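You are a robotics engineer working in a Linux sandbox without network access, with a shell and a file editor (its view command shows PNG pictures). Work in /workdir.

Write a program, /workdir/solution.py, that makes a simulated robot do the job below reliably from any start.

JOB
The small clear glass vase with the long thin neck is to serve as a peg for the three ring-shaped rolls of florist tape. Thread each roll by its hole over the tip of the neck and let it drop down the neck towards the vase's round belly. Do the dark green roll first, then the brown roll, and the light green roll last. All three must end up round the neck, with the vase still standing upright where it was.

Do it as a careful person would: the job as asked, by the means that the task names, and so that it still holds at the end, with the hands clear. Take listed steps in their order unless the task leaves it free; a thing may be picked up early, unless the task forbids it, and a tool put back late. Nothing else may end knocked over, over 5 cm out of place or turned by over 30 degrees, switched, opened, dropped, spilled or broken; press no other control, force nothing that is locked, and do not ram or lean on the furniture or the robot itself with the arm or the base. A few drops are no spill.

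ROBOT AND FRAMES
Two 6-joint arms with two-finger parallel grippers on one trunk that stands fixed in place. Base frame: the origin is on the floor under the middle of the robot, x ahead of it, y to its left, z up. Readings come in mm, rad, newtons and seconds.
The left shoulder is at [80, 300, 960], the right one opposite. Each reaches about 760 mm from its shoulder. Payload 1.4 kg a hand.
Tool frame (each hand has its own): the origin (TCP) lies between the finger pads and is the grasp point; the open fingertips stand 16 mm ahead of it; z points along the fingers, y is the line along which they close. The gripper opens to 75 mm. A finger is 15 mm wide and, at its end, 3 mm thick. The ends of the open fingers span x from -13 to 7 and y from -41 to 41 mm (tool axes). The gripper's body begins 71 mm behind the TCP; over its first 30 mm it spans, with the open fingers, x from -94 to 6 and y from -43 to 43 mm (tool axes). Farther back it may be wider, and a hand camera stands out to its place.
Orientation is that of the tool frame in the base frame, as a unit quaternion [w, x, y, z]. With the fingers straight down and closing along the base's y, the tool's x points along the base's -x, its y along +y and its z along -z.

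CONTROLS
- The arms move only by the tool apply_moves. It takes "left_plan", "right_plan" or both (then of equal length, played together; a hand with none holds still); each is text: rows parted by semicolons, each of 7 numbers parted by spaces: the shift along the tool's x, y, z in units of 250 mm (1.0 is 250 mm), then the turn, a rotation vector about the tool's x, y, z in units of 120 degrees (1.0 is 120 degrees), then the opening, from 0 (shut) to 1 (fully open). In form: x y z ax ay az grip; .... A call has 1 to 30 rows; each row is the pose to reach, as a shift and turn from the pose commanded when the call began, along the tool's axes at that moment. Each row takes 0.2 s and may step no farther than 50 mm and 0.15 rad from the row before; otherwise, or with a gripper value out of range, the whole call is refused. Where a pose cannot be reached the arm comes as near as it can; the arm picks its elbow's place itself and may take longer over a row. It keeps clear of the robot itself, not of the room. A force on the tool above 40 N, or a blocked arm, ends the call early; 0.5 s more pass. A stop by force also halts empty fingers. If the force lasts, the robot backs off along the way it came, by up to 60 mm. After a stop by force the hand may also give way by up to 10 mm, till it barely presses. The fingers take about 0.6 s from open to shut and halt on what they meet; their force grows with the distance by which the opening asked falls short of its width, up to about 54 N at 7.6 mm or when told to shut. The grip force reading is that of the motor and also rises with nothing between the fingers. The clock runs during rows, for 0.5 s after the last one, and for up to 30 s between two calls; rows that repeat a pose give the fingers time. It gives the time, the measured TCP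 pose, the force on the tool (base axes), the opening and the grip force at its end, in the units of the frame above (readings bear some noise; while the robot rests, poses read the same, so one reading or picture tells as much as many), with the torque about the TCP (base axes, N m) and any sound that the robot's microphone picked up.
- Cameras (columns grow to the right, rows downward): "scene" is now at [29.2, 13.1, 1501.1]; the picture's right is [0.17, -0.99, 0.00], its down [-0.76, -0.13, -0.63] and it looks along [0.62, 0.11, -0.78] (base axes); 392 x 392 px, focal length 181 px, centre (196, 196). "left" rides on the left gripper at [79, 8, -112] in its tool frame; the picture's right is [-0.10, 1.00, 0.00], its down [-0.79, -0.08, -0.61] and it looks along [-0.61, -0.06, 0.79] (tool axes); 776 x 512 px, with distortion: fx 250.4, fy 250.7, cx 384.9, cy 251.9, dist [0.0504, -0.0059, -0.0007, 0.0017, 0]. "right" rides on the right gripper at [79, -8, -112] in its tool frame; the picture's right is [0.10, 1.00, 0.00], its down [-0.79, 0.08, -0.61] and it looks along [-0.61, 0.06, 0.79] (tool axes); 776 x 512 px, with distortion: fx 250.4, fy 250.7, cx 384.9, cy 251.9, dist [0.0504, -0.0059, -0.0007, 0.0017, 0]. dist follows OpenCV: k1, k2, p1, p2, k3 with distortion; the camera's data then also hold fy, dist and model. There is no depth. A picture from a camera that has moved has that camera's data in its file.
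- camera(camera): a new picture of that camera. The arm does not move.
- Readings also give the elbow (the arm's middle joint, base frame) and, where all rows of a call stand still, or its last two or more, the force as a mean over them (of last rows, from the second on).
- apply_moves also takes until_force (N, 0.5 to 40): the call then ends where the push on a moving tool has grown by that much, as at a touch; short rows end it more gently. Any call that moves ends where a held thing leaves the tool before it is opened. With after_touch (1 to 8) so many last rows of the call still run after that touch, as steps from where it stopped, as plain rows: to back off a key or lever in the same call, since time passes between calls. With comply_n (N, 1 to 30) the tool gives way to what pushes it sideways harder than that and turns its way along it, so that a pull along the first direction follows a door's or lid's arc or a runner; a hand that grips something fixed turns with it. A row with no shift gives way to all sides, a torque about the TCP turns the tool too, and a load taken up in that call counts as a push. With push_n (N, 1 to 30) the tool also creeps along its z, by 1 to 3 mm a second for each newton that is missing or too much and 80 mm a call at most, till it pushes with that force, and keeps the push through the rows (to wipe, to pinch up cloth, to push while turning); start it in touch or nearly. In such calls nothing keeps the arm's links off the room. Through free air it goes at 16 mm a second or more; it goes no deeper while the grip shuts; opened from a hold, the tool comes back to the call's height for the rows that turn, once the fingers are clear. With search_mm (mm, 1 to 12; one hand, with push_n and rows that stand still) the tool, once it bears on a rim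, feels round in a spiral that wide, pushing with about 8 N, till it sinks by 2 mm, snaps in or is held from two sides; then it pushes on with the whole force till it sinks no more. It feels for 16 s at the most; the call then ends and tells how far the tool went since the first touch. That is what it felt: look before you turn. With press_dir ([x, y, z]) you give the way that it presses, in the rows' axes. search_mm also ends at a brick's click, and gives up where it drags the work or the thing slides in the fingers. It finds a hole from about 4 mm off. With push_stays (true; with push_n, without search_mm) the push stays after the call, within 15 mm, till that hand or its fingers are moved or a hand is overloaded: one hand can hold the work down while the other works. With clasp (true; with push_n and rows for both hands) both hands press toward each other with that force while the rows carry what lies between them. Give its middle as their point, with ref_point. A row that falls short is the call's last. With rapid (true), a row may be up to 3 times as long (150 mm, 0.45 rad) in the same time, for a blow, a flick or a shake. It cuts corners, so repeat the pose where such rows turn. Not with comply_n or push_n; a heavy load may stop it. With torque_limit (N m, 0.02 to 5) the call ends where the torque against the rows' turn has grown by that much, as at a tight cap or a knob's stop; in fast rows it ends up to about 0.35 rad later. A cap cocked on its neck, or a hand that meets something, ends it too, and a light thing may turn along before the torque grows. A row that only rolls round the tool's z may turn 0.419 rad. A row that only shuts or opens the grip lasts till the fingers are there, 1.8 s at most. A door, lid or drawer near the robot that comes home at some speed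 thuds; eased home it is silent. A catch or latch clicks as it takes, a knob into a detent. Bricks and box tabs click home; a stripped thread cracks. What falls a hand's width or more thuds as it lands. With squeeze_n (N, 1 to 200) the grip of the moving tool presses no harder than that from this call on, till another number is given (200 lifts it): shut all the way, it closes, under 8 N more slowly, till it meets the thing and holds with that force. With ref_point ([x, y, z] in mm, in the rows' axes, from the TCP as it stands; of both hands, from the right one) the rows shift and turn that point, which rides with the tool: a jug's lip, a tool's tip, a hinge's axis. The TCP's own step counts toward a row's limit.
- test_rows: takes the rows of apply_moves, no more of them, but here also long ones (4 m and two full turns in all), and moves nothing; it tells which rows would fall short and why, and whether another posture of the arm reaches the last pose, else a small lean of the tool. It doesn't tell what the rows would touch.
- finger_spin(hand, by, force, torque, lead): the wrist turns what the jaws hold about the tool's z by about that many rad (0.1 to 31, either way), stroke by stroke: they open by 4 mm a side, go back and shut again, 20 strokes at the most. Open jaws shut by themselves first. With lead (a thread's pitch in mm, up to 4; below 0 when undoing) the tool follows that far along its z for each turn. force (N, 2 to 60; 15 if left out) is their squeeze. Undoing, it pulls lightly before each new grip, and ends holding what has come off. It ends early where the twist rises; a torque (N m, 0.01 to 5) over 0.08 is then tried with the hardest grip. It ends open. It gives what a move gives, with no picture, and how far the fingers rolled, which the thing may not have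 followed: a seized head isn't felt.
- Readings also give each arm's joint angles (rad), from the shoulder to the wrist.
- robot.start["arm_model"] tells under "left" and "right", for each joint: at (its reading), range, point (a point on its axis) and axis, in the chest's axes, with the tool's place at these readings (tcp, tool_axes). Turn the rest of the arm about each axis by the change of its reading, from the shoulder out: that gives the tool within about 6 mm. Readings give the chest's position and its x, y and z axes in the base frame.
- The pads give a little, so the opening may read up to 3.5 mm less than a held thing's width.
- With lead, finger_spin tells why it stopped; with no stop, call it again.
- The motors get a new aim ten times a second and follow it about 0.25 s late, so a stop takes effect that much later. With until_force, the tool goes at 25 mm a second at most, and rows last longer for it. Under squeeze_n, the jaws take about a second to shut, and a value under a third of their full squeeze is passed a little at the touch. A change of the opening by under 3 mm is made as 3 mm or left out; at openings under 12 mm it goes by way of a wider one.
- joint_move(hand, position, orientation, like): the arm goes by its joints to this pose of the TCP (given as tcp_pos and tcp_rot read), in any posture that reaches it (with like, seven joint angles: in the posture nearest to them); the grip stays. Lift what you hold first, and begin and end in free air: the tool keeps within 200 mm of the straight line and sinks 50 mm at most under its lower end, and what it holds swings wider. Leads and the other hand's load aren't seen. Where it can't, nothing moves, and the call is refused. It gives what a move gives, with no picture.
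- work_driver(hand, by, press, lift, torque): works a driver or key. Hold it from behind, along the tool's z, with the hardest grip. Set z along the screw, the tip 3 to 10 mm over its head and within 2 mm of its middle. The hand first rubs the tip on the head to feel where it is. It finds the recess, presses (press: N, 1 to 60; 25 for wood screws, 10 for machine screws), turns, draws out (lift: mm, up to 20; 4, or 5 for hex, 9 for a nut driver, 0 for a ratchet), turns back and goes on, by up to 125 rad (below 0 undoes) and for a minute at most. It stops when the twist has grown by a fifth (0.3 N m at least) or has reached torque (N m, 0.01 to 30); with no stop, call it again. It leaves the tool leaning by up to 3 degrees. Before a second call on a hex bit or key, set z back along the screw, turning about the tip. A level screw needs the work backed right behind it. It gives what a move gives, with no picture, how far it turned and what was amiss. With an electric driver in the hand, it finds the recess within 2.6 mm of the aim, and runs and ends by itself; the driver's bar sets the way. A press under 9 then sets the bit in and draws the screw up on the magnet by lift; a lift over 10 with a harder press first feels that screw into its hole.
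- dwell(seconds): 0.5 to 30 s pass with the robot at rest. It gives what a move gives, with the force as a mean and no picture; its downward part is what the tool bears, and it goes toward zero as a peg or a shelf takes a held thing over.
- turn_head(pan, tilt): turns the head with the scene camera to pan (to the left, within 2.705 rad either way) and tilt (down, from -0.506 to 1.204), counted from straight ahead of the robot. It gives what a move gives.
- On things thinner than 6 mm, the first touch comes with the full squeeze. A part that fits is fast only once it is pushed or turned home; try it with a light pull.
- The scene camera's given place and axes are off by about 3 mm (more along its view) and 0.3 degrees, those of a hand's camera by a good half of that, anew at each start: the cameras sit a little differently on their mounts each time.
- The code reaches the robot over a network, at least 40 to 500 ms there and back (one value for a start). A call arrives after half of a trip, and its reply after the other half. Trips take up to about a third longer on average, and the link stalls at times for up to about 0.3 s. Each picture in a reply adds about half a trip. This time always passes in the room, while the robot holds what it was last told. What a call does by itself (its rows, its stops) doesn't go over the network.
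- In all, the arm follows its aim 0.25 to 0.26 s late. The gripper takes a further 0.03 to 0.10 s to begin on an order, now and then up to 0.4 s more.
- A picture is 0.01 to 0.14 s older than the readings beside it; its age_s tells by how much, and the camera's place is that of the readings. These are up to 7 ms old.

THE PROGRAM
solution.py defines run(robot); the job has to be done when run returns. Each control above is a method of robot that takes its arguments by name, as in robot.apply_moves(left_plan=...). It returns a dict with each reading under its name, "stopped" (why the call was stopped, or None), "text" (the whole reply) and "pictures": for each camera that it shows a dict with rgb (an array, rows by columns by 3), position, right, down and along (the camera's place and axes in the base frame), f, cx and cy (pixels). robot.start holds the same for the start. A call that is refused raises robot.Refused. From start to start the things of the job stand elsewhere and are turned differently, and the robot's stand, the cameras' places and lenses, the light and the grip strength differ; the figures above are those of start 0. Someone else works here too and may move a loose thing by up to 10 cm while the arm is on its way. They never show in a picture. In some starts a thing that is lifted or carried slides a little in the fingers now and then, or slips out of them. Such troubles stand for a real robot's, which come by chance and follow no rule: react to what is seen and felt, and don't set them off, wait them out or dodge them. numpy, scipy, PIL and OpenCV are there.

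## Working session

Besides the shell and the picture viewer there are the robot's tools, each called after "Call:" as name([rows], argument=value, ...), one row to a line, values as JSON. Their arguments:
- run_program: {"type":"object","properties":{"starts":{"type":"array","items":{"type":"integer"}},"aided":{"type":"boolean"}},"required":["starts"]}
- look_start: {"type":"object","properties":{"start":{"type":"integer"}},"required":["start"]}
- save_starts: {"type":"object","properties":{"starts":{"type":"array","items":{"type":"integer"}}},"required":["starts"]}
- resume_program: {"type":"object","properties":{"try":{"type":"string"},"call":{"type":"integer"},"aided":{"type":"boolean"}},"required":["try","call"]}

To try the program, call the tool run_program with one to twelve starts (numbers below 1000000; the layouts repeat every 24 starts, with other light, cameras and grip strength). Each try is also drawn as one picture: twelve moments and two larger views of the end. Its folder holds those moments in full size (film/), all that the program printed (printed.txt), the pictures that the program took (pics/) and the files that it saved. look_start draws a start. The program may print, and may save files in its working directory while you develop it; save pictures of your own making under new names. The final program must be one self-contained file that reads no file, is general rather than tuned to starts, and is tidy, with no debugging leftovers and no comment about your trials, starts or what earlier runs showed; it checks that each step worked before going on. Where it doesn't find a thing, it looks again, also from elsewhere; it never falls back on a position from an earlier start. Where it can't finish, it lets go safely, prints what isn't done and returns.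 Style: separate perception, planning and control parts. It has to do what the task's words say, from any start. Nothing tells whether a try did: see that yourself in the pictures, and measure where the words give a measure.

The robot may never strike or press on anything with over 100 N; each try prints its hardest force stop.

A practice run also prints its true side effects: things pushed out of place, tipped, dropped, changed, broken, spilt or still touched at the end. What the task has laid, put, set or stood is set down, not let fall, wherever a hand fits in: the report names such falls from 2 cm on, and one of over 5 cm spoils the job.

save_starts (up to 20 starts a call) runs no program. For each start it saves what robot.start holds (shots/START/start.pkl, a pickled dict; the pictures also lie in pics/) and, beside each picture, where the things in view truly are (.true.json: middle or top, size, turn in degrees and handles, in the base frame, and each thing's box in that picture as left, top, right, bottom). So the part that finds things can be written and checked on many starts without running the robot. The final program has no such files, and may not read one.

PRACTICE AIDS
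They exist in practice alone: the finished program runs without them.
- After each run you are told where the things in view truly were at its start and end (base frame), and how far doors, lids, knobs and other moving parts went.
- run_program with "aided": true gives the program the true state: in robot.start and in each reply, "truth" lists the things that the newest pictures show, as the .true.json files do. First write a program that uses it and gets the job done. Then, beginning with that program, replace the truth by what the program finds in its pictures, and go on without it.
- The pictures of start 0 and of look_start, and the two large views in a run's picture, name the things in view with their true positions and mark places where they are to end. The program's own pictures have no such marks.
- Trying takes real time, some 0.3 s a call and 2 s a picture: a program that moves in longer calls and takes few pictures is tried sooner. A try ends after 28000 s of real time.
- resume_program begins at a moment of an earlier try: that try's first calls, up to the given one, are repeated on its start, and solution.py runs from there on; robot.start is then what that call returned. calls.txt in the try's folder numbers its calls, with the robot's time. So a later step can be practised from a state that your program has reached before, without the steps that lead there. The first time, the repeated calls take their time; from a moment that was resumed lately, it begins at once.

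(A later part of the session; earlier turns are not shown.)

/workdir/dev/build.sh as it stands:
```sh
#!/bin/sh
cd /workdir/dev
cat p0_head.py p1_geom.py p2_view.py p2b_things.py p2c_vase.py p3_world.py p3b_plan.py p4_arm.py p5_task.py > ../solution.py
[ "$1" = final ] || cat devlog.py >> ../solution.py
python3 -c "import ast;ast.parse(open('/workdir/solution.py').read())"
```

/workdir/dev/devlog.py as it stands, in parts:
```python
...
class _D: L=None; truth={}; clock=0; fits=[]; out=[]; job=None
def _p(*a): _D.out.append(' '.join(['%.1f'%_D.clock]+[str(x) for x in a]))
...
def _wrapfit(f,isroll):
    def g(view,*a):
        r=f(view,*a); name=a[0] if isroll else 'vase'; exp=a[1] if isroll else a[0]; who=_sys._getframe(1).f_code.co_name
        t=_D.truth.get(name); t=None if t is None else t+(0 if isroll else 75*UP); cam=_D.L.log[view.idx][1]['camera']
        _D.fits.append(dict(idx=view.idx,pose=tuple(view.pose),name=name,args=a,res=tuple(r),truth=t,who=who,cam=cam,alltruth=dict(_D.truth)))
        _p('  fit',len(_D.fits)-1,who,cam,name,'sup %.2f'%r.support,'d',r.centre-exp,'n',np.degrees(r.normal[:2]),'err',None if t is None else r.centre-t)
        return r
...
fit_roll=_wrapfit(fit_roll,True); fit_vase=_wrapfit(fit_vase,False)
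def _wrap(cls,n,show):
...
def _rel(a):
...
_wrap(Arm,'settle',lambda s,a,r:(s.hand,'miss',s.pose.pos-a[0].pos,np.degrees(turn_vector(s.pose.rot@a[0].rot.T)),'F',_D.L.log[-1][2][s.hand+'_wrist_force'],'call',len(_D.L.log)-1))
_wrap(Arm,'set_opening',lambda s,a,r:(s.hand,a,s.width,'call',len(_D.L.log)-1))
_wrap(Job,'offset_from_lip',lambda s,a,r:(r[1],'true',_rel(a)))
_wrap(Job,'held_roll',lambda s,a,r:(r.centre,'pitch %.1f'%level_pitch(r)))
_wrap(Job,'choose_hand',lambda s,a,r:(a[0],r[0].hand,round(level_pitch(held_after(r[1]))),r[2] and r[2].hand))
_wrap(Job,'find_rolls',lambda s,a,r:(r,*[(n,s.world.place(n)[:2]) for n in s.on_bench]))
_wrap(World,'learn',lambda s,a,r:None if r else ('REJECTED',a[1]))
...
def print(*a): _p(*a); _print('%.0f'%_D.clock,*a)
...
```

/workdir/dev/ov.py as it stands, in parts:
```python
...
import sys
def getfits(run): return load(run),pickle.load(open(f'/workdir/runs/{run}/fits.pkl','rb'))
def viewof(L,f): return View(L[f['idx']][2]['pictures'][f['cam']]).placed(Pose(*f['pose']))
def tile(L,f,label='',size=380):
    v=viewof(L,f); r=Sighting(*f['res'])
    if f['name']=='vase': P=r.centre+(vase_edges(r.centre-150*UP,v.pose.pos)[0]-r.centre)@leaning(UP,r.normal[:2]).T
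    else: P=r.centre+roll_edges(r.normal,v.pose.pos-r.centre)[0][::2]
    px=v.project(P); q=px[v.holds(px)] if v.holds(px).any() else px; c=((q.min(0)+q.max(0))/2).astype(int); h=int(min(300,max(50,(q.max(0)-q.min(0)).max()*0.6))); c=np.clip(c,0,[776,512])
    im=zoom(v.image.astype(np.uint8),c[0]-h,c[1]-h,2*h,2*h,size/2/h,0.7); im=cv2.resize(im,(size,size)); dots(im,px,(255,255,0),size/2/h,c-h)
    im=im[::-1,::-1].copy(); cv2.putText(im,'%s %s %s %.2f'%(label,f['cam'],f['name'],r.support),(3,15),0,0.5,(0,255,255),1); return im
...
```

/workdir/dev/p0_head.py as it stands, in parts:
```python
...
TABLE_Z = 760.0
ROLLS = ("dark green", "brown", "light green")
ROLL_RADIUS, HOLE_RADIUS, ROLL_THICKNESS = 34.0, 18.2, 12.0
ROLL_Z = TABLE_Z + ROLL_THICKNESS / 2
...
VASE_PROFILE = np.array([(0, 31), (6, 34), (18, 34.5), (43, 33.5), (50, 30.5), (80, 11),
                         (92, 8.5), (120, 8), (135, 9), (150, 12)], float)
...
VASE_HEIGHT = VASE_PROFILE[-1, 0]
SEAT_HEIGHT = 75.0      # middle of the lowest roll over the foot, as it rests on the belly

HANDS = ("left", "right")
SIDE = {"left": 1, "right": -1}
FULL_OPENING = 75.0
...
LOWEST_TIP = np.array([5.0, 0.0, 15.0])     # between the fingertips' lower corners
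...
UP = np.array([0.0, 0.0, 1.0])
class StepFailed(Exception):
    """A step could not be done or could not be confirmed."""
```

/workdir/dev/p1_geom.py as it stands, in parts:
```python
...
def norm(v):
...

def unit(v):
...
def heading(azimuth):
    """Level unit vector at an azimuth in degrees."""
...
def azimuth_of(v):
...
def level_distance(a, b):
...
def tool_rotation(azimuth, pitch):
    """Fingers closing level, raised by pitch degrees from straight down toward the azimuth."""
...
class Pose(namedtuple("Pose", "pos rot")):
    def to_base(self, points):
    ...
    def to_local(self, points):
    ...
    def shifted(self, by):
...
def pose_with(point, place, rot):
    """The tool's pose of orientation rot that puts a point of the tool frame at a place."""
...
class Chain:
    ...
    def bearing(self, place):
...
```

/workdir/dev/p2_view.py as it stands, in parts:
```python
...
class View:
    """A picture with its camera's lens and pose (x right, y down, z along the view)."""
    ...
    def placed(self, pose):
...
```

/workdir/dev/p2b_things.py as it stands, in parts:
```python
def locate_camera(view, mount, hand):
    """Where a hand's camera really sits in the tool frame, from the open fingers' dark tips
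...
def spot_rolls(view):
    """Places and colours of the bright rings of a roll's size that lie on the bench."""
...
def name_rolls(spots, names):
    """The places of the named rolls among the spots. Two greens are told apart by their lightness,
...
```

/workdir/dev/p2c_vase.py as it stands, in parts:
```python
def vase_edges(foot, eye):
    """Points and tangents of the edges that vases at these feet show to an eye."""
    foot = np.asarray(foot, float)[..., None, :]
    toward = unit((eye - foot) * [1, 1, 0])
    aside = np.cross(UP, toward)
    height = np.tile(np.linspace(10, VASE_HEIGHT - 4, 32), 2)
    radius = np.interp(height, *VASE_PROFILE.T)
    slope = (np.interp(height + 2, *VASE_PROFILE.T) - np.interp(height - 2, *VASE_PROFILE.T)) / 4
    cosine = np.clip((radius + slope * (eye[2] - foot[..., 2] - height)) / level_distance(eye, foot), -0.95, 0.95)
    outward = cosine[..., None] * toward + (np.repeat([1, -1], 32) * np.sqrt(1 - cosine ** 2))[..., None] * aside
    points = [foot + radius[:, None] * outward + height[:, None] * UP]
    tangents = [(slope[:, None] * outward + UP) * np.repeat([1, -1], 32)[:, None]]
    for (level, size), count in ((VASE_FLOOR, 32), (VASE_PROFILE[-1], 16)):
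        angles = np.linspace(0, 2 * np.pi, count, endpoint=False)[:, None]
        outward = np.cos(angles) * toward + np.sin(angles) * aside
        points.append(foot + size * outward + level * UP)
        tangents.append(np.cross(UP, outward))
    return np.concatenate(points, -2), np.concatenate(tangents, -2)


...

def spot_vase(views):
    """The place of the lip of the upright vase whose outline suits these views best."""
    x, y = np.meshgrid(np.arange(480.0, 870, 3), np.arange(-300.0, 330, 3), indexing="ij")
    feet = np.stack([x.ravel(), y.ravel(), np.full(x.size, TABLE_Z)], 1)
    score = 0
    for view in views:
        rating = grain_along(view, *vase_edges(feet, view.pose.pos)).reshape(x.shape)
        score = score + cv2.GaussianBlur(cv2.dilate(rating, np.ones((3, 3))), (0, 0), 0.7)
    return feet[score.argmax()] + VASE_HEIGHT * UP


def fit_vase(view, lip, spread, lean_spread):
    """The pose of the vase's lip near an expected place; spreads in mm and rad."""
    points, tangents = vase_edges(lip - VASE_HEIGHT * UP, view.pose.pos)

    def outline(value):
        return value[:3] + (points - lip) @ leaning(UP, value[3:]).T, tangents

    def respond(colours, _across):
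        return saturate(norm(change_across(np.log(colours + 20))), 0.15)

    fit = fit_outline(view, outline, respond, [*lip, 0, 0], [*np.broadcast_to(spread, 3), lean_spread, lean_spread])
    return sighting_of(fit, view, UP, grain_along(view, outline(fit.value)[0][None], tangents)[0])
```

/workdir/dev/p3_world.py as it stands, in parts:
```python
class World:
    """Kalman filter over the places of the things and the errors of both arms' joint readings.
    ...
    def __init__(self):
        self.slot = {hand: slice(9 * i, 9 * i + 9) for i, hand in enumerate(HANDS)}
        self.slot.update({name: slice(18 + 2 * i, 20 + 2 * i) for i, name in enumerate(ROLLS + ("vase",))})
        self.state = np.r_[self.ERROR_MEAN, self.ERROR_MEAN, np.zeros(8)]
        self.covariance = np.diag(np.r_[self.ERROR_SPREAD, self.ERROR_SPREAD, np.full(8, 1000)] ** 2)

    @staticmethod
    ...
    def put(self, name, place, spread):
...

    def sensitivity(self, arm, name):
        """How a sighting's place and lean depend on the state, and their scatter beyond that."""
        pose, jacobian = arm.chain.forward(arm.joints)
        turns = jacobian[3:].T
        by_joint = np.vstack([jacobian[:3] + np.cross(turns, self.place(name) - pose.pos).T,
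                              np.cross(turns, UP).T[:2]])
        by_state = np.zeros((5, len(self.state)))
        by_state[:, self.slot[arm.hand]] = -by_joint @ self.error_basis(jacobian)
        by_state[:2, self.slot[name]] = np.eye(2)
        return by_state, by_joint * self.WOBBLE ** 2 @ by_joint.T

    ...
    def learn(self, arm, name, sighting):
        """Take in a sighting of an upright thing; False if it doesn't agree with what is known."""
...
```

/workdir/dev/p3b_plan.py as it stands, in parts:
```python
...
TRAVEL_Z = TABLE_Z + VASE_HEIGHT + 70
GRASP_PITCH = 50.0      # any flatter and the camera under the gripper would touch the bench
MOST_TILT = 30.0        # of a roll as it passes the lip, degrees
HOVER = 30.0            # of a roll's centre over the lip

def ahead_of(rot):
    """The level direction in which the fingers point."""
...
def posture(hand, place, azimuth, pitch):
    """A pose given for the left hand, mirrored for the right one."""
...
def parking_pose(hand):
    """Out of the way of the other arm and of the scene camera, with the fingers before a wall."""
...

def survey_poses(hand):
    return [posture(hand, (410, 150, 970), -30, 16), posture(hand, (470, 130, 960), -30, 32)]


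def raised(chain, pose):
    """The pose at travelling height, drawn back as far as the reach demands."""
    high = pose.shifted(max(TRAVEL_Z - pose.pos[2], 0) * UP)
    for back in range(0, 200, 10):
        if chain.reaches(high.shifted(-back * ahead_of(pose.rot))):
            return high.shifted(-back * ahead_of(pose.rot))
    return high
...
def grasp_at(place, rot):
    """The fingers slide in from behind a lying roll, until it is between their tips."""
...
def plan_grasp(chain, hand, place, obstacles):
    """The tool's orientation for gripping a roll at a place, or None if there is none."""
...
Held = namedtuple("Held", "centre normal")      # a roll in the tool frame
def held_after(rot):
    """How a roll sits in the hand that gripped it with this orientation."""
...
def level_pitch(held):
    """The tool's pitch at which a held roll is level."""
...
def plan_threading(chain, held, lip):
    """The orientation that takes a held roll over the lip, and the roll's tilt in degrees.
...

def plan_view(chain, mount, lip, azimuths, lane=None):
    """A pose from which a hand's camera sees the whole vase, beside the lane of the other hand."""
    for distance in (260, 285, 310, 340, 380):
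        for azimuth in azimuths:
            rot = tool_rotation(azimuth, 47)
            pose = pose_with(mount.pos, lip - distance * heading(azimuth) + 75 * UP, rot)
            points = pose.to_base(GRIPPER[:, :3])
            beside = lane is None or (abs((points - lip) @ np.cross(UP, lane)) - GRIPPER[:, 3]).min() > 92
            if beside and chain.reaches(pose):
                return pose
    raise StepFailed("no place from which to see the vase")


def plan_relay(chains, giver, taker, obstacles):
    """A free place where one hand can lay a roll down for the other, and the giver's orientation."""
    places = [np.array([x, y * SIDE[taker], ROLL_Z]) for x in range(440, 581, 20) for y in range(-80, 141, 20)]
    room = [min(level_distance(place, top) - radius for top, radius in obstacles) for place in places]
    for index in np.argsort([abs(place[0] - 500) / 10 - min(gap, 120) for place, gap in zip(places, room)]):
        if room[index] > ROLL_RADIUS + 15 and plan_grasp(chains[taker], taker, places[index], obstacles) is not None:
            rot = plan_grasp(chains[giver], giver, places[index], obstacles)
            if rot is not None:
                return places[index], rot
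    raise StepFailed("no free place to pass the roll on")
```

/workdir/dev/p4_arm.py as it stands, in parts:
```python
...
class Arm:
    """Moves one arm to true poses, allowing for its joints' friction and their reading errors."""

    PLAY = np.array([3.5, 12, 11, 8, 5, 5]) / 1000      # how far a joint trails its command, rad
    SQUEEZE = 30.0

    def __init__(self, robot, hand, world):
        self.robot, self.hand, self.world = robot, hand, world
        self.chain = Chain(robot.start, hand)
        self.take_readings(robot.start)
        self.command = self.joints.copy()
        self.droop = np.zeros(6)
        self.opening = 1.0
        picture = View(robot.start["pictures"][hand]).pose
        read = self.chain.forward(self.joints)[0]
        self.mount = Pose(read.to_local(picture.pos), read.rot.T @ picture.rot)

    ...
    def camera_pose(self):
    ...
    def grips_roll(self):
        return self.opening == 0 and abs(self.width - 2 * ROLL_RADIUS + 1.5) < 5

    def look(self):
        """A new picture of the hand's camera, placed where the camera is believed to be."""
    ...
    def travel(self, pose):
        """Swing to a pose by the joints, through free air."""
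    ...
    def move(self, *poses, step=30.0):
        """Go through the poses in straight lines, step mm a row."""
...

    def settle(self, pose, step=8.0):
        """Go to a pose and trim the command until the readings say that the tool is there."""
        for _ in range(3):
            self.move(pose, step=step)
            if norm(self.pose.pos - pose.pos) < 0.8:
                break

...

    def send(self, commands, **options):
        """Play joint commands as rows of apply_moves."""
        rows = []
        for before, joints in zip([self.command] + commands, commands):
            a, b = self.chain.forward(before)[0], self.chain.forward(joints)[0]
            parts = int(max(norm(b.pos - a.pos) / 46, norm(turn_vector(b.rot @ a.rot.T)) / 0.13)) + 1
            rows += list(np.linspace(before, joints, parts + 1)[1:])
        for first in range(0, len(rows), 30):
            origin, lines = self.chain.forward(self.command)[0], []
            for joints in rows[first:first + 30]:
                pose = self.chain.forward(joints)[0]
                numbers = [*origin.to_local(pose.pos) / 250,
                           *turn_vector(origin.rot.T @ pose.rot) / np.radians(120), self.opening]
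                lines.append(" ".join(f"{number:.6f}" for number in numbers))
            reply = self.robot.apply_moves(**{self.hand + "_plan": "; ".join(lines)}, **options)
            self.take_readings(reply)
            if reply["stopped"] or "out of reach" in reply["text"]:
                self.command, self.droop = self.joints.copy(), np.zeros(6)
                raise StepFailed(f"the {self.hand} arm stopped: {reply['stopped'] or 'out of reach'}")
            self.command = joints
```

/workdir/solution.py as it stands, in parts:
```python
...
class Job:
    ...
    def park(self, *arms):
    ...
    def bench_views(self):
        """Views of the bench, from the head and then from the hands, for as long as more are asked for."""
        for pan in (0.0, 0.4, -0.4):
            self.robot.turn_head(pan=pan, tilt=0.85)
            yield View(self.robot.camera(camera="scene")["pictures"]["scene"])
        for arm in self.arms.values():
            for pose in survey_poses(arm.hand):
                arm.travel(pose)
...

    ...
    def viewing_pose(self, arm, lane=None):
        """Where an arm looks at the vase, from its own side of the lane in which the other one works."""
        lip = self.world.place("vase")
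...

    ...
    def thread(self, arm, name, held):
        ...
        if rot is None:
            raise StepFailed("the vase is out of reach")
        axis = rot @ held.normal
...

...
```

View /tmp/a.png

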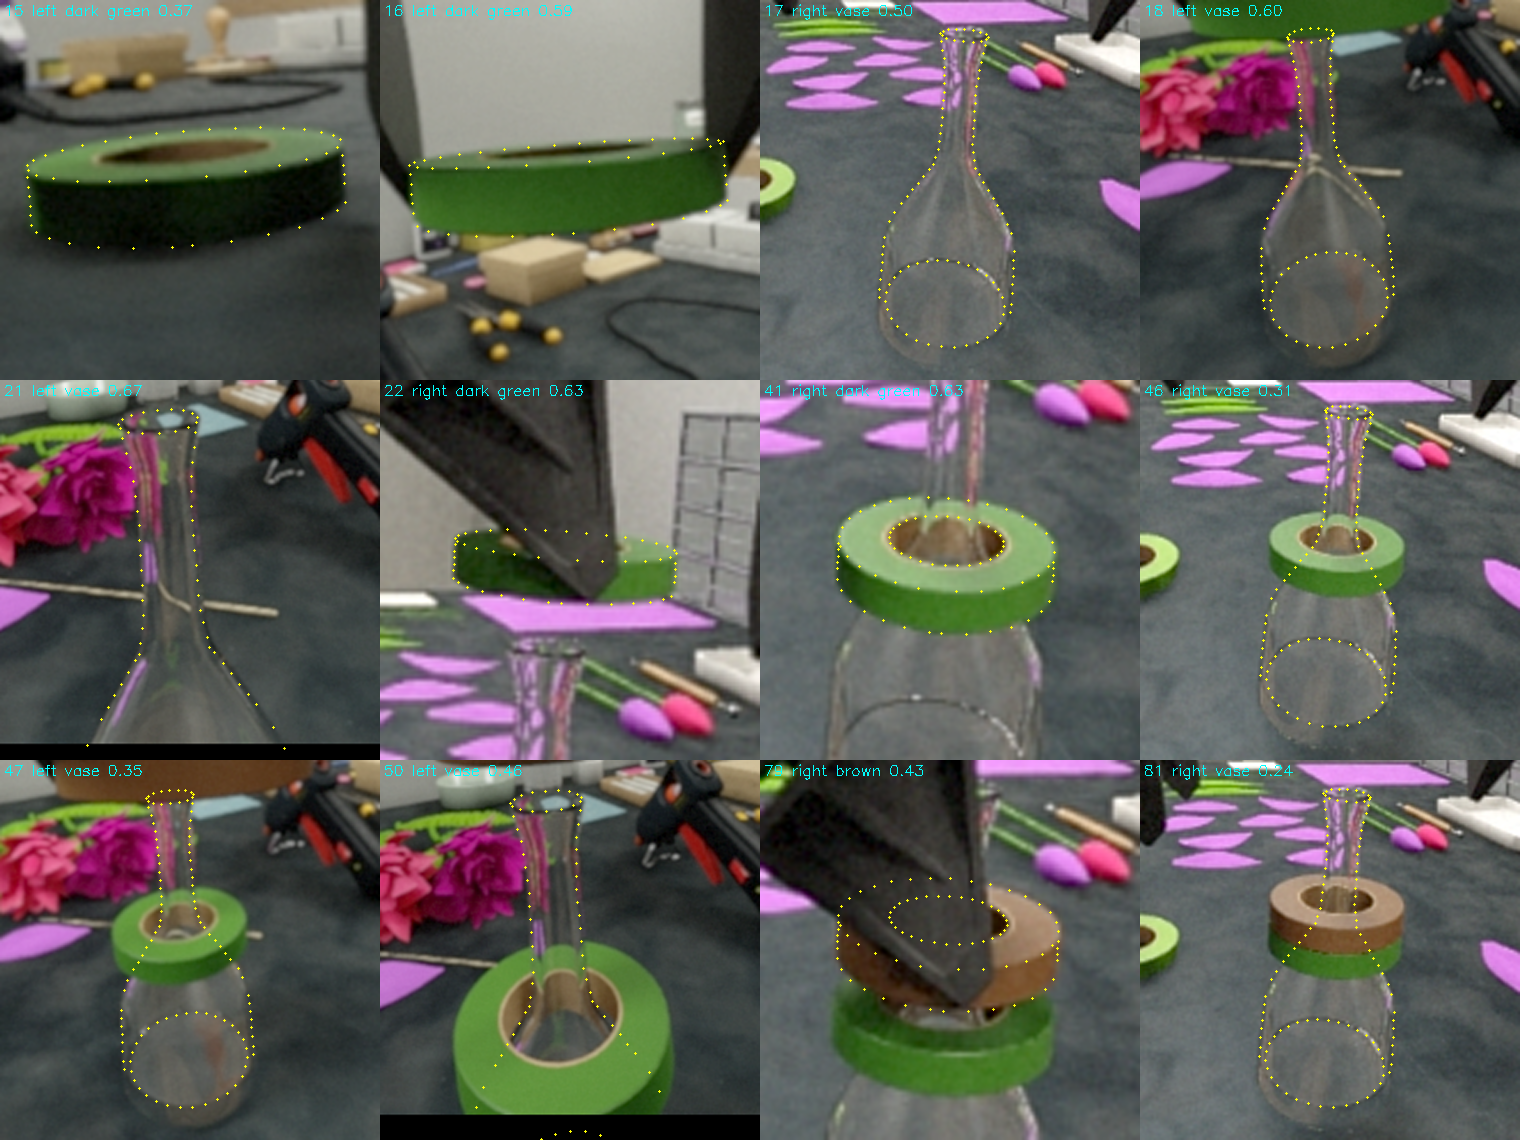

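```bash
cd /workdir/dev; python3 - <<'E'
s=open('p0_head.py').read()
s=s.replace('SEAT_HEIGHT = 75.0 ','SEAT_HEIGHT = 77.0 ')
open('p0_head.py','w').write(s)

s=open('p2c_vase.py').read()
a=s.index('def vase_edges'); b=s.index('    for (level, size), count')
s=s[:a]+'''def vase_edges(foot, eye, rolls):
    """Points and tangents of the edges that an eye sees of vases at these feet, with so many rolls on."""
    foot = np.asarray(foot, float)[..., None, :]
    toward = unit((eye - foot) * [1, 1, 0])
    aside = np.cross(UP, toward)
    height = np.linspace(10, VASE_HEIGHT - 4, 32)
    if rolls:
        height = height[(height < SEAT_HEIGHT - 30) | (height > SEAT_HEIGHT + rolls * ROLL_THICKNESS + 5)]
    height, side = np.tile(height, 2), np.repeat([1, -1], len(height))
    radius = np.interp(height, *VASE_PROFILE.T)
    slope = (np.interp(height + 2, *VASE_PROFILE.T) - np.interp(height - 2, *VASE_PROFILE.T)) / 4
    cosine = np.clip((radius + slope * (eye[2] - foot[..., 2] - height)) / level_distance(eye, foot), -0.95, 0.95)
    outward = cosine[..., None] * toward + (side * np.sqrt(1 - cosine ** 2))[..., None] * aside
    points = [foot + radius[:, None] * outward + height[:, None] * UP]
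    tangents = [slope[:, None] * outward + UP]
'''+s[b:]
s=s.replace('def spot_vase(views):','def spot_vase(views, rolls):').replace('vase_edges(feet, view.pose.pos)','vase_edges(feet, view.pose.pos, rolls)')
s=s.replace('def fit_vase(view, lip, spread','def fit_vase(view, rolls, lip, spread').replace('VASE_HEIGHT * UP, view.pose.pos)','VASE_HEIGHT * UP, view.pose.pos, rolls)')
s+='''def lines_up_with_neck(view, place, lip):
    """Whether a ring that seems to lie at a place on the bench is in fact round the vase's neck."""
    share = (SEAT_HEIGHT + ROLL_THICKNESS / 2) / (view.pose.pos[2] - ROLL_Z)
    return level_distance(place + share * (view.pose.pos - place), lip) < 25


def fuse(estimates):
    """The mean of (value, covariance) pairs, weighted by their certainty."""
    weights = [np.linalg.inv(covariance) for _, covariance in estimates]
    return np.linalg.solve(sum(weights), sum(weight @ value for weight, (value, _) in zip(weights, estimates)))


'''
open('p2c_vase.py','w').write(s)

s=open('p3_world.py').read()
s=s.replace('''    def sensitivity(''','''    def doubt(self):
        """Keep the estimates, but be as ready to change them as at the start."""
        self.covariance = np.diag(np.r_[self.ERROR_SPREAD, self.ERROR_SPREAD, np.full(8, 10)] ** 2)

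    def sensitivity(''')
s=s.replace("        self.covariance = np.diag(np.r_[self.ERROR_SPREAD, self.ERROR_SPREAD, np.full(8, 1000)] ** 2)\n","        self.doubt()\n")
open('p3_world.py','w').write(s)

s=open('p3b_plan.py').read()
s=s.replace('HOVER = 30.0 ','HOVER = 27.0 ')
s=s.replace('''def survey_poses(hand):
    return [posture(hand, (410, 150, 970), -30, 16), posture(hand, (470, 130, 960), -30, 32)]
''','''def survey_poses(hand):
    """Poses from which a hand's camera overlooks the near part of the bench."""
    return [posture(hand, (410, 150, 970), -30, 16), posture(hand, (470, 130, 960), -30, 32)]


def search_poses(hand):
    """Poses from which a hand's camera looks toward the far part of the bench."""
    return [posture(hand, (500, 140, 970), -30, 42), posture(hand, (560, 230, 975), -45, 42),
            posture(hand, (540, 40, 975), -10, 42)]
''')
s=s.replace('''def plan_view(chain''','''def resting(held, place, rot):
    """The pose in which a held roll, or else the fingertips, just touch the bench at a place."""
    pose = pose_with(held.centre, place, rot)
    normal = rot @ held.normal
    rim = place[2] - ROLL_RADIUS * norm(normal[:2]) - ROLL_THICKNESS / 2 * abs(normal[2])
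    return pose.shifted((TABLE_Z - min(rim, pose.to_base(LOWEST_TIP)[2])) * UP)


def plan_view(chain''')
open('p3b_plan.py','w').write(s)

s=open('p4_arm.py').read()
s=s.replace('''    PLAY = np.array([3.5, 12, 11, 8, 5, 5]) / 1000      # how far a joint trails its command, rad
    SQUEEZE = 30.0
''','''    PLAY = np.array([2.5, 12, 6.5, 4.5, 3, 3]) / 1000       # how far a joint trails its command, rad
    GRIP_WIDTH = 2 * ROLL_RADIUS - 12       # asked of the fingers, so that they can't shut on the neck
    SQUEEZE = 30.0                          # N
''')
s=s.replace("        self.opening = 1.0\n","        self.opening = FULL_OPENING\n        self.held = None\n")
s=s.replace("return self.opening == 0 and abs(self.width - 2 * ROLL_RADIUS + 1.5) < 5","return self.opening < FULL_OPENING and -6 < self.width - 2 * ROLL_RADIUS < 2")
a=s.index('    def settle'); b=s.index('    def send')
s=s[:a]+'''    def settle(self, pose, slack, axis=UP, step=8.0):
        """Go to a pose and trim the command until the tool is on the axis through it, and within
        the slack along that axis."""
        for _ in range(5):
            self.move(pose, step=step)
            miss = self.pose.pos - pose.pos
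            if norm(np.cross(miss, axis)) < 1.5 and abs(miss @ axis) < slack:
                break

    def follow(self, path):
        """Lead each joint along a path of readings by as much as it trails."""
        commands, lead, before = [], self.command - self.joints - self.droop, self.joints
        for joints in path:
            lead = np.where(abs(joints - before) > 0.001, np.sign(joints - before) * self.PLAY, lead)
            commands.append(joints + self.droop + lead)
            before = joints
        moved = abs(path[-1] - self.joints) > 0.001
        self.send(commands + commands[-1:])
        self.droop += 0.2 * moved * np.clip(path[-1] - self.joints, -0.01, 0.01)

    def grip(self):
        self.opening = self.GRIP_WIDTH
        self.send([self.command] * 6, squeeze_n=self.SQUEEZE)

    def release(self):
        self.opening, self.held = FULL_OPENING, None
        self.send([self.command] * 4)

'''+s[b:]
s=s.replace("np.radians(120), self.opening]","np.radians(120), self.opening / FULL_OPENING]")
s=s.replace('''            reply = self.robot.apply_moves(**{self.hand + "_plan": "; ".join(lines)}, **options)
''','''            try:
                reply = self.robot.apply_moves(**{self.hand + "_plan": "; ".join(lines)}, **options)
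            except self.robot.Refused as refusal:
                raise StepFailed(f"a move of the {self.hand} arm was refused: {refusal}") from None
''')
s=s.replace("self.command, self.droop = self.joints.copy(), np.zeros(6)","self.command = self.joints.copy()")
s=s.replace('''    def settle(''','''    def park(self):
        if self.pose.pos[2] < TRAVEL_Z - 30:
            self.move(raised(self.chain, self.pose))
        self.travel(parking_pose(self.hand))

    def settle(''')
open('p4_arm.py','w').write(s)
E
cat > p5_task.py <<'E'
# ------------------------------------------------------------------------------------------------
# The job
# ------------------------------------------------------------------------------------------------

class Job:
    ATTEMPTS = 8        # for each roll
    ROLL_SUPPORT, VASE_SUPPORT = 0.22, 0.3      # the least support of a fit that is believed

    def __init__(self, robot):
        self.robot = robot
        self.world = World()
        self.arms = [Arm(robot, hand, self.world) for hand in HANDS]
        self.threaded, self.on_bench = [], []
        self.cameras_located = self.calibrated = self.vase_known = False

    def other(self, arm):
        return self.arms[arm is self.arms[0]]

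    @property
    def carrier(self):
        return next((arm for arm in self.arms if arm.held is not None), None)

    @property
    def threader(self):
        """The arm that reaches the vase best."""
        return min(self.arms, key=lambda arm: level_distance(arm.chain.base, self.world.place("vase")))

    def obstacles(self, without=None):
        rolls = [(self.world.place(name) + ROLL_THICKNESS / 2 * UP, ROLL_RADIUS)
                 for name in self.on_bench if name != without]
        return rolls + [(self.world.place("vase"), VASE_PROFILE[:, 1].max() + 3)]

    def tilt_needed(self, arm, held):
        return plan_threading(arm.chain, held, self.world.place("vase"))[1]

    def viewing_pose(self, arm, lane=None):
        """Where an arm looks at the vase, from its own side of the lane in which the other one works."""
        lip = self.world.place("vase")
        azimuth = self.other(arm).chain.bearing(lip) if lane is None else azimuth_of(lane)
        return plan_view(arm.chain, arm.mount, lip, azimuth - SIDE[arm.hand] * np.arange(85, 39, -5), lane)

    # Looking

    def fit(self, arm, name, view):
        """Fit a lying roll or the vase near its believed place; the support is relative to the least."""
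        place, spread = self.world.place(name), self.world.spread(arm, name)
        spreads = np.hypot(spread[:3], 3), np.hypot(spread[3:].max(), 0.02)
        if name == "vase":
            seen = fit_vase(view, len(self.threaded), place, *spreads)
            return seen._replace(support=seen.support / self.VASE_SUPPORT)
        seen = fit_roll(view, name, place, UP, *spreads)
        return seen._replace(support=seen.support / self.ROLL_SUPPORT)

    def sight(self, arm, name, view):
        """Where an arm's picture shows a lying roll or the vase's lip, if that is about where it
        should be. The sighting also corrects the arm's readings."""
        view = view.placed(arm.camera_pose)
        seen = self.fit(arm, name, view)
        if seen.support < 1 or not self.world.learn(arm, name, seen):
            return None
        return arm.camera_pose.to_base(view.pose.to_local(seen.centre))

    def confirm(self, arm, name):
        place = self.sight(arm, name, arm.look())
        if place is None and name == "vase":
            self.vase_known = False
            raise StepFailed("the vase isn't where it was")
        if place is None:
            raise StepFailed("it isn't where it was")
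        return place

    def locate_cameras(self):
        for arm in self.arms:
            for swing in (0, 12, -12):
                arm.travel(posture(arm.hand, (340, 500, 1020), 40 + swing, 66))
                mount = locate_camera(arm.look(), arm.mount, arm.hand)
                if mount is not None:
                    arm.mount = mount
                    break
            arm.park()
        self.cameras_located = True

    def bench_views(self):
        """Views of the bench, from the head and then from the hands, for as long as more are asked for."""
        for pan in (0.0, 0.4, -0.4):
            self.robot.turn_head(pan=pan, tilt=0.85)
            yield View(self.robot.camera(camera="scene")["pictures"]["scene"])
        for arm in self.arms:
            for pose in survey_poses(arm.hand):
                arm.travel(pose)
                view = arm.look()
                arm.park()
                yield view

    def find_rolls(self):
        """Look for the rolls that aren't yet threaded or held, until the next of them is seen."""
        names, spots = ROLLS[len(self.threaded) + (self.carrier is not None):], []
        for view in self.bench_views():
            for spot in spot_rolls(view):
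                on_neck = lines_up_with_neck(view, spot.place, self.world.place("vase"))
                if not on_neck and all(level_distance(spot.place, known.place) > 45 for known in spots):
                    spots.append(spot)
            places = name_rolls(spots, names)
            if all(name in places for name in names[:1]):
                break
        for name, place in places.items():
            self.world.put(name, place, 6.0)
        self.on_bench = list(places)

    def calibrate(self):
        """Learn the errors of both arms from the rolls on the bench, the clearest roll first."""
        for arm in self.arms:
            for pose in survey_poses(arm.hand):
                arm.travel(pose)
                view = arm.look()
                for name in sorted(self.on_bench, key=lambda name: -self.fit(arm, name, view).support):
                    self.sight(arm, name, view)
            arm.park()
        self.calibrated = True

    def find_vase(self):
        """Search for the vase from more and more places, until both arms see it from close by."""
        views = []
        for poses in zip(*(search_poses(arm.hand) for arm in self.arms)):
            for arm, pose in zip(self.arms, poses):
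                arm.travel(pose)
                views.append(arm.look())
                arm.park()
            self.world.put("vase", spot_vase(views, len(self.threaded)), 7.0)
            if all(self.inspect_vase(arm) for arm in self.arms):
                self.vase_known = True
                return
        raise StepFailed("the vase isn't to be seen")

    def inspect_vase(self, arm, name=None):
        """Go and see that the vase stands there, and that the named roll is round its neck."""
        arm.travel(self.viewing_pose(arm))
        seen = self.is_on_neck(arm, name) if name else self.sight(arm, "vase", arm.look()) is not None
        arm.park()
        return seen

    def is_on_neck(self, arm, name):
        """Whether an arm sees the vase upright with a roll round its neck, on top of the earlier ones."""
        view, level = arm.look(), ROLLS.index(name)
        vase = fit_vase(view, level + 1, self.world.place("vase"), 6.0, 0.03)
        seat = vase.centre + (SEAT_HEIGHT + level * ROLL_THICKNESS - VASE_HEIGHT) * UP
        roll = fit_roll(view, name, seat, UP, 5.0, 0.12)
        return (vase.support > self.VASE_SUPPORT and roll.support > self.ROLL_SUPPORT
                and level_distance(roll.centre, seat) < HOLE_RADIUS and norm(roll.centre - seat) < 20)

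    def check_hold(self, arm, name, view):
        """See how a roll sits in the hand now, as it may have slid; False if the picture doesn't tell."""
        if not arm.grips_roll:
            raise StepFailed("it has left the fingers")
        pose = arm.pose
        centre, normal = pose.to_base(arm.held.centre), pose.rot @ arm.held.normal
        roughly = fit_roll(view, name, centre, normal, 7.0, 0.2)
        seen = max((fit_roll(view, name, *guess, 2.5, 0.06) for guess in ((centre, normal), roughly[:2])),
                   key=lambda sighting: sighting.support)
        if seen.support > self.ROLL_SUPPORT:
            arm.held = Held(pose.to_local(seen.centre), seen.normal @ pose.rot)
        return seen.support > self.ROLL_SUPPORT

    def offset_from_lip(self, arm, name, lip, watched_lip):
        """Where the held roll's centre is from the lip, by the cameras of both hands; lip and
        watched_lip are where each of the arms takes the lip to be."""
        own_view, side_view, rolls = arm.look(), self.other(arm).look(), len(self.threaded)
        hold_seen = self.check_hold(arm, name, own_view)
        centre, normal = arm.pose.to_base(arm.held.centre), arm.pose.rot @ arm.held.normal
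        own_vase = fit_vase(own_view, rolls, lip, 3.0, 0.01)
        side_roll = fit_roll(side_view, name, watched_lip + centre - lip, normal, 4.0, 0.04)
        if centre[2] > lip[2] + ROLL_THICKNESS:
            side_vase = fit_vase(side_view, rolls, watched_lip, 3.0, 0.01)
            if side_vase.support < 0.8 * self.VASE_SUPPORT or level_distance(side_vase.centre, watched_lip) > 5:
                self.vase_known = False
                raise StepFailed("the vase isn't where it was")
        estimates = []
        if hold_seen and own_vase.support > self.VASE_SUPPORT:
            estimates.append((centre - own_vase.centre, own_vase.covariance[:3, :3] + 0.5 * np.eye(3)))
        if side_roll.support > self.ROLL_SUPPORT:
            estimates.append((side_roll.centre - watched_lip, 2 * side_roll.covariance[:3, :3] + 0.5 * np.eye(3)))
        if not estimates:
            raise StepFailed("it can't be seen against the vase")
        return fuse(estimates + [(centre - lip, 16 * np.eye(3))])

    # Handling

    def choose_grasp(self, name):
        """Of the arms that can grip a roll, the one that would tilt it least at the vase."""
        options = []
        for arm in (self.threader, self.other(self.threader)):
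            rot = plan_grasp(arm.chain, arm.hand, self.world.place(name), self.obstacles(name))
            if rot is not None:
                options.append((arm, rot))
        if not options:
            raise StepFailed("it is out of reach")
        return min(options, key=lambda option: self.tilt_needed(option[0], held_after(option[1])))

    def pick(self, name):
        """Grip a roll across its diameter and lift it."""
        arm, rot = self.choose_grasp(name)
        grasp = grasp_at(self.world.place(name), rot)
        arm.travel(raised(arm.chain, grasp.high))
        arm.move(grasp.high)
        grasp = grasp_at(self.confirm(arm, name), rot)
        for _ in range(3):
            arm.settle(grasp.low, 3.0, step=20.0)
            grasp = grasp_at(self.confirm(arm, name), rot)
            if level_distance(arm.pose.pos, grasp.low.pos) < 3.0:
                break
        arm.settle(grasp.grip, 1.8)
        arm.grip()
        if not arm.grips_roll:
            raise StepFailed("the fingers missed it")
        arm.held = held_after(rot)
        self.on_bench.remove(name)
        arm.move(arm.pose.shifted(25 * UP), step=12.0)
        self.check_hold(arm, name, arm.look())
        arm.move(raised(arm.chain, arm.pose))

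    def lay_down(self, arm):
        """Set the held roll down on a free place, from which the threading arm can take it."""
        place, rot = plan_relay(arm, self.threader, self.obstacles())
        down = resting(arm.held, place, rot)
        arm.travel(raised(arm.chain, down))
        arm.move(down.shifted(20 * UP))
        arm.settle(down, 2.0)
        arm.release()
        arm.move(arm.pose.shifted(25 * UP - 15 * ahead_of(rot)), step=12.0)

    def thread(self, arm, name):
        """Take the held roll over the lip and down the neck, let it drop and see that it is there."""
        watcher, lip = self.other(arm), self.world.place("vase")
        lane = heading(arm.chain.bearing(lip))
        waiting = pose_with(arm.held.centre, lip - 115 * lane + 50 * UP, tool_rotation(azimuth_of(lane), 46))
        arm.travel(raised(arm.chain, waiting))
        arm.move(waiting)
        watcher.travel(self.viewing_pose(watcher, lane))
        self.check_hold(arm, name, arm.look())
        lip, watched_lip = self.confirm(arm, "vase"), self.confirm(watcher, "vase")
        rot, tilt = plan_threading(arm.chain, arm.held, lip)
        if rot is None:
            raise StepFailed("the vase is out of reach")

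        def go(offset, slack):
            """Bring the roll to an offset from the lip, and measure where it has got to."""
            nonlocal lip
            arm.settle(pose_with(arm.held.centre, lip + offset, rot), slack, axis=rot @ arm.held.normal)
            offset = self.offset_from_lip(arm, name, lip, watched_lip)
            lip = arm.pose.to_base(arm.held.centre) - offset
            return offset

        arm.move(pose_with(arm.held.centre, lip - 45 * lane + (HOVER + 12) * UP, rot))
        for _ in range(6):
            offset = go(HOVER * rot @ arm.held.normal, 5.0)
            if norm(np.cross(offset, rot @ arm.held.normal)) < 2.2:
                offset = go(-10 * UP + 4 * np.sin(np.radians(tilt)) * lane, 6.0)
                if offset[2] < 0 and norm(offset[:2]) < HOLE_RADIUS - 6:
                    break
        else:
            raise StepFailed("it doesn't go over the lip")
        try:
            drop = 12 + 15 * np.sin(np.radians(tilt))
            height = SEAT_HEIGHT + len(self.threaded) * ROLL_THICKNESS + drop
            arm.settle(pose_with(arm.held.centre, lip + (height - VASE_HEIGHT) * UP, rot), 4.0)
        finally:
            arm.release()
            arm.move(arm.pose.shifted(10 * UP - 25 * lane), arm.pose.shifted(30 * UP - 90 * lane), step=12.0)
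        if not self.is_on_neck(watcher, name):
            raise StepFailed("it isn't seen round the neck")
        self.threaded.append(name)

    def clear_hands(self):
        for arm in self.arms:
            if not arm.grips_roll and arm.width < FULL_OPENING - 1:
                arm.release()
            arm.park()

    # Order of work

    def advance(self, name, regrip):
        """From any state, work toward having a roll threaded; with regrip, a held one is laid down first."""
        self.clear_hands()
        if not self.cameras_located:
            self.locate_cameras()
        self.find_rolls()
        if not self.calibrated and self.on_bench:
            self.calibrate()
        if not self.vase_known:
            self.find_vase()
        if self.carrier is None and name not in self.on_bench:
            if not any(self.inspect_vase(arm, name) for arm in self.arms):
                raise StepFailed("it isn't to be seen")
            self.threaded.append(name)
            return
        if self.carrier is None:
            self.pick(name)
            regrip = False
        least = self.tilt_needed(self.threader, held_after(tool_rotation(0, GRASP_PITCH)))
        if regrip or self.tilt_needed(self.carrier, self.carrier.held) > max(least + 8, 14):
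            self.lay_down(self.carrier)
        else:
            self.thread(self.carrier, name)

    def thread_all(self):
        for name in ROLLS:
            failures = 0
            for _ in range(self.ATTEMPTS):
                try:
                    self.advance(name, regrip=failures > 0 and self.vase_known)
                except StepFailed as reason:
                    print(f"Trouble with the {name} roll: {reason}.")
                    failures += 1
                    if failures % 3 == 0:
                        self.world.doubt()
                        self.calibrated = self.vase_known = False
                if name in self.threaded:
                    break
            else:
                return

    def finish(self):
        """Set down what is still held and leave both hands clear."""
        for _ in range(3):
            try:
                self.clear_hands()
                if self.carrier is not None:
                    self.lay_down(self.carrier)
                    self.clear_hands()
                return
            except StepFailed as reason:
                print(f"Trouble in clearing the hands: {reason}.")


def run(robot):
    job = Job(robot)
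    job.thread_all()
    job.finish()
    left = ROLLS[len(job.threaded):]
    print(f"Not threaded: {', '.join(left)}." if left else "All three rolls are round the vase's neck.")
E
python3 - <<'E'
s=open('p3b_plan.py').read()
a=s.index('def plan_relay')
s=s[:a]+'''def plan_relay(giver, taker, obstacles):
    """A free place where one arm can lay a roll down for another, and the giver's orientation."""
    def room(place):
        return min(level_distance(place, top) - radius for top, radius in obstacles)

    places = [np.array([x, y * SIDE[taker.hand], ROLL_Z]) for x in range(420, 581, 20) for y in range(-100, 161, 20)]
    for place in sorted(places, key=lambda place: level_distance(place, [500, 0, 0]) / 4 - min(room(place), 110)):
        if room(place) > ROLL_RADIUS + 15 and plan_grasp(taker.chain, taker.hand, place, obstacles) is not None:
            rot = plan_grasp(giver.chain, giver.hand, place, obstacles)
            if rot is not None:
                return place, rot
    raise StepFailed("there is no free place to lay it down")


'''
open('p3b_plan.py','w').write(s)
s=open('devlog.py').read()
s=s.replace("exp=a[1] if isroll else a[0]; who=_sys._getframe(1).f_code.co_name","exp=a[1]; who=_sys._getframe(1).f_code.co_name; who=_sys._getframe(2).f_code.co_name if who in('fit','<genexpr>') else who")
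s=s.replace("        _p('  fit'","        if who not in('<lambda>','check_hold'): _p('  fit'")
s=s.replace("_wrap(Arm,'set_opening',lambda s,a,r:(s.hand,a,s.width,'call',len(_D.L.log)-1))","_wrap(Arm,'grip',lambda s,a,r:(s.hand,s.width,'call',len(_D.L.log)-1))\n_wrap(Arm,'release',lambda s,a,r:(s.hand,s.width,'call',len(_D.L.log)-1))\n_wrap(Job,'lay_down',lambda s,a,r:(a[0].hand,))\n_wrap(Job,'is_on_neck',lambda s,a,r:(a[1],r))")
s=s.replace("lambda s,a,r:(r[1],'true',_rel(a))","lambda s,a,r:(r,'true',_rel(a))")
s=s.replace("_wrap(Job,'held_roll',lambda s,a,r:(r.centre,'pitch %.1f'%level_pitch(r)))","_wrap(Job,'check_hold',lambda s,a,r:(r,len(_D.fits)-1,'sup %.2f'%max(f['res'][3] for f in _D.fits[-2:]),a[0].held.centre,'pitch %.1f'%level_pitch(a[0].held),'ny %.1f'%np.degrees(a[0].held.normal[1])))")
s=s.replace("_wrap(Job,'choose_hand',lambda s,a,r:(a[0],r[0].hand,round(level_pitch(held_after(r[1]))),r[2] and r[2].hand))","_wrap(Job,'choose_grasp',lambda s,a,r:(a[0],r[0].hand,round(level_pitch(held_after(r[1]))),'tilt',s.tilt_needed(r[0],held_after(r[1]))))")
s=s.replace("lambda s,a,r:(r,*[(n,s.world","lambda s,a,r:(*[(n,s.world").replace("for n in s.on_bench]))","for n in s.on_bench],))")
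open('devlog.py','w').write(s)
s=open('ov.py').read()
s=s.replace("vase_edges(r.centre-150*UP,v.pose.pos)","vase_edges(r.centre-150*UP,v.pose.pos,f['args'][0])")
open('ov.py','w').write(s)
E
./build.sh
```

```text
(no output)
```

Call:
run_program(starts=[19,4], aided=true)

```text
start 19: the program ran to its end; ended at 290 s after 168 calls; force stops 0; side effects: none; picture: runs/011_start19/film.png
truly, at the start (base frame, mm): dark green florist tape middle [645.0, -159.0, 766.0], turned -62.0 degrees; bud vase middle [753.0, 50.0, 835.0], turned -43.0 degrees; florist tape middle [509.0, -103.0, 766.0], turned 1.0 degrees; light green florist tape middle [587.0, 123.0, 766.0], turned -90.0 degrees
truly, at the end (base frame, mm): dark green florist tape middle [753.0, 50.0, 836.0], turned -13.0 degrees; bud vase middle [753.0, 50.0, 835.0], turned -43.0 degrees; florist tape middle [757.0, 49.0, 848.0], turned 30.0 degrees; light green florist tape middle [757.0, 48.0, 860.0], turned -94.0 degrees
truly, parts that move: glue gun switch turns from -12 (shut) to 12 (open) degrees: -12 at the start, -12 to -12 on the way, -12 at the end; glue gun trigger turns from 0 (shut) to 18 (open) degrees: -0 at the start, -0 to -0 on the way, -0 at the end; wire stand turns from 0 (shut) to 95 (open) degrees: 0.1 at the start, 0.1 to 0.1 on the way, 0.1 at the end; pliers handle turns from 0 (shut) to 24 (open) degrees: 12 at the start, 12 to 12 on the way, 12 at the end
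290 All three rolls are round the vase's neck.

start 4: the program ran to its end; ended at 301 s after 172 calls; force stops 0; side effects: none; picture: runs/011_start4/film.png
truly, at the start (base frame, mm): dark green florist tape middle [615.0, -144.0, 766.0], turned 125.0 degrees; bud vase middle [722.0, 49.0, 835.0], turned -94.0 degrees; florist tape middle [457.0, -115.0, 766.0], turned 53.0 degrees; light green florist tape middle [581.0, 103.0, 766.0], turned 179.0 degrees
truly, at the end (base frame, mm): dark green florist tape middle [722.0, 50.0, 837.0], turned 170.0 degrees; bud vase middle [722.0, 49.0, 835.0], turned -94.0 degrees; florist tape middle [726.0, 50.0, 849.0], turned 83.0 degrees; light green florist tape middle [725.0, 51.0, 861.0], turned 180.0 degrees
truly, parts that move: glue gun trigger turns from 0 (shut) to 18 (open) degrees: -0 at the start, -0 to -0 on the way, -0 at the end; glue gun switch turns from -12 (shut) to 12 (open) degrees: -12 at the start, -12 to -12 on the way, -12 at the end; wire stand turns from 0 (shut) to 95 (open) degrees: 0.1 at the start, 0.1 to 0.1 on the way, 0.1 at the end; pliers handle turns from 0 (shut) to 24 (open) degrees: 12 at the start, 12 to 12 on the way, 12 at the end
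301 All three rolls are round the vase's neck.
```

```bash
cd /workdir; ls; ls runs | tail -20; wc -l dev/*.py; cat dev/build.sh
```

```text
dev
pics
runs
shots
show_truth.py
solution.py
start0
006_start96
006_start97
007_start100
007_start101
007_start102
007_start103
007_start104
007_start105
007_start106
007_start107
007_start108
007_start109
007_start98
007_start99
008_start1
009_start1
010_start6
010_start9
011_start19
011_start4
   16 dev/a1.py
   21 dev/a2.py
   19 dev/a3.py
   10 dev/crop.py
   63 dev/devlog.py
   22 dev/e1.py
   26 dev/e2.py
   15 dev/e3.py
   26 dev/e4.py
   15 dev/e5.py
   26 dev/e6.py
   36 dev/explib.py
   17 dev/j1.py
   18 dev/kin0.py
   29 dev/ld.py
   34 dev/lib.py
   10 dev/mont.py
   16 dev/ov.py
   48 dev/p0_head.py
  116 dev/p1_geom.py
  121 dev/p2_view.py
  127 dev/p2b_things.py
   74 dev/p2c_vase.py
   66 dev/p3_world.py
  138 dev/p3b_plan.py
  133 dev/p4_arm.py
  340 dev/p5_task.py
    8 dev/pv_tmp.py
   19 dev/t1.py
   25 dev/t2.py
    6 dev/t3.py
   20 dev/t4.py
   17 dev/t5.py
   13 dev/t6.py
    9 dev/v1.py
   10 dev/v2.py
   17 dev/v3.py
    9 dev/v4.py
   93 dev/vis0.py
 1828 total
#!/bin/sh
cd /workdir/dev
cat p0_head.py p1_geom.py p2_view.py p2b_things.py p2c_vase.py p3_world.py p3b_plan.py p4_arm.py p5_task.py > ../solution.py
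[ "$1" = final ] || cat devlog.py >> ../solution.py
python3 -c "import ast;ast.parse(open('/workdir/solution.py').read())"
```

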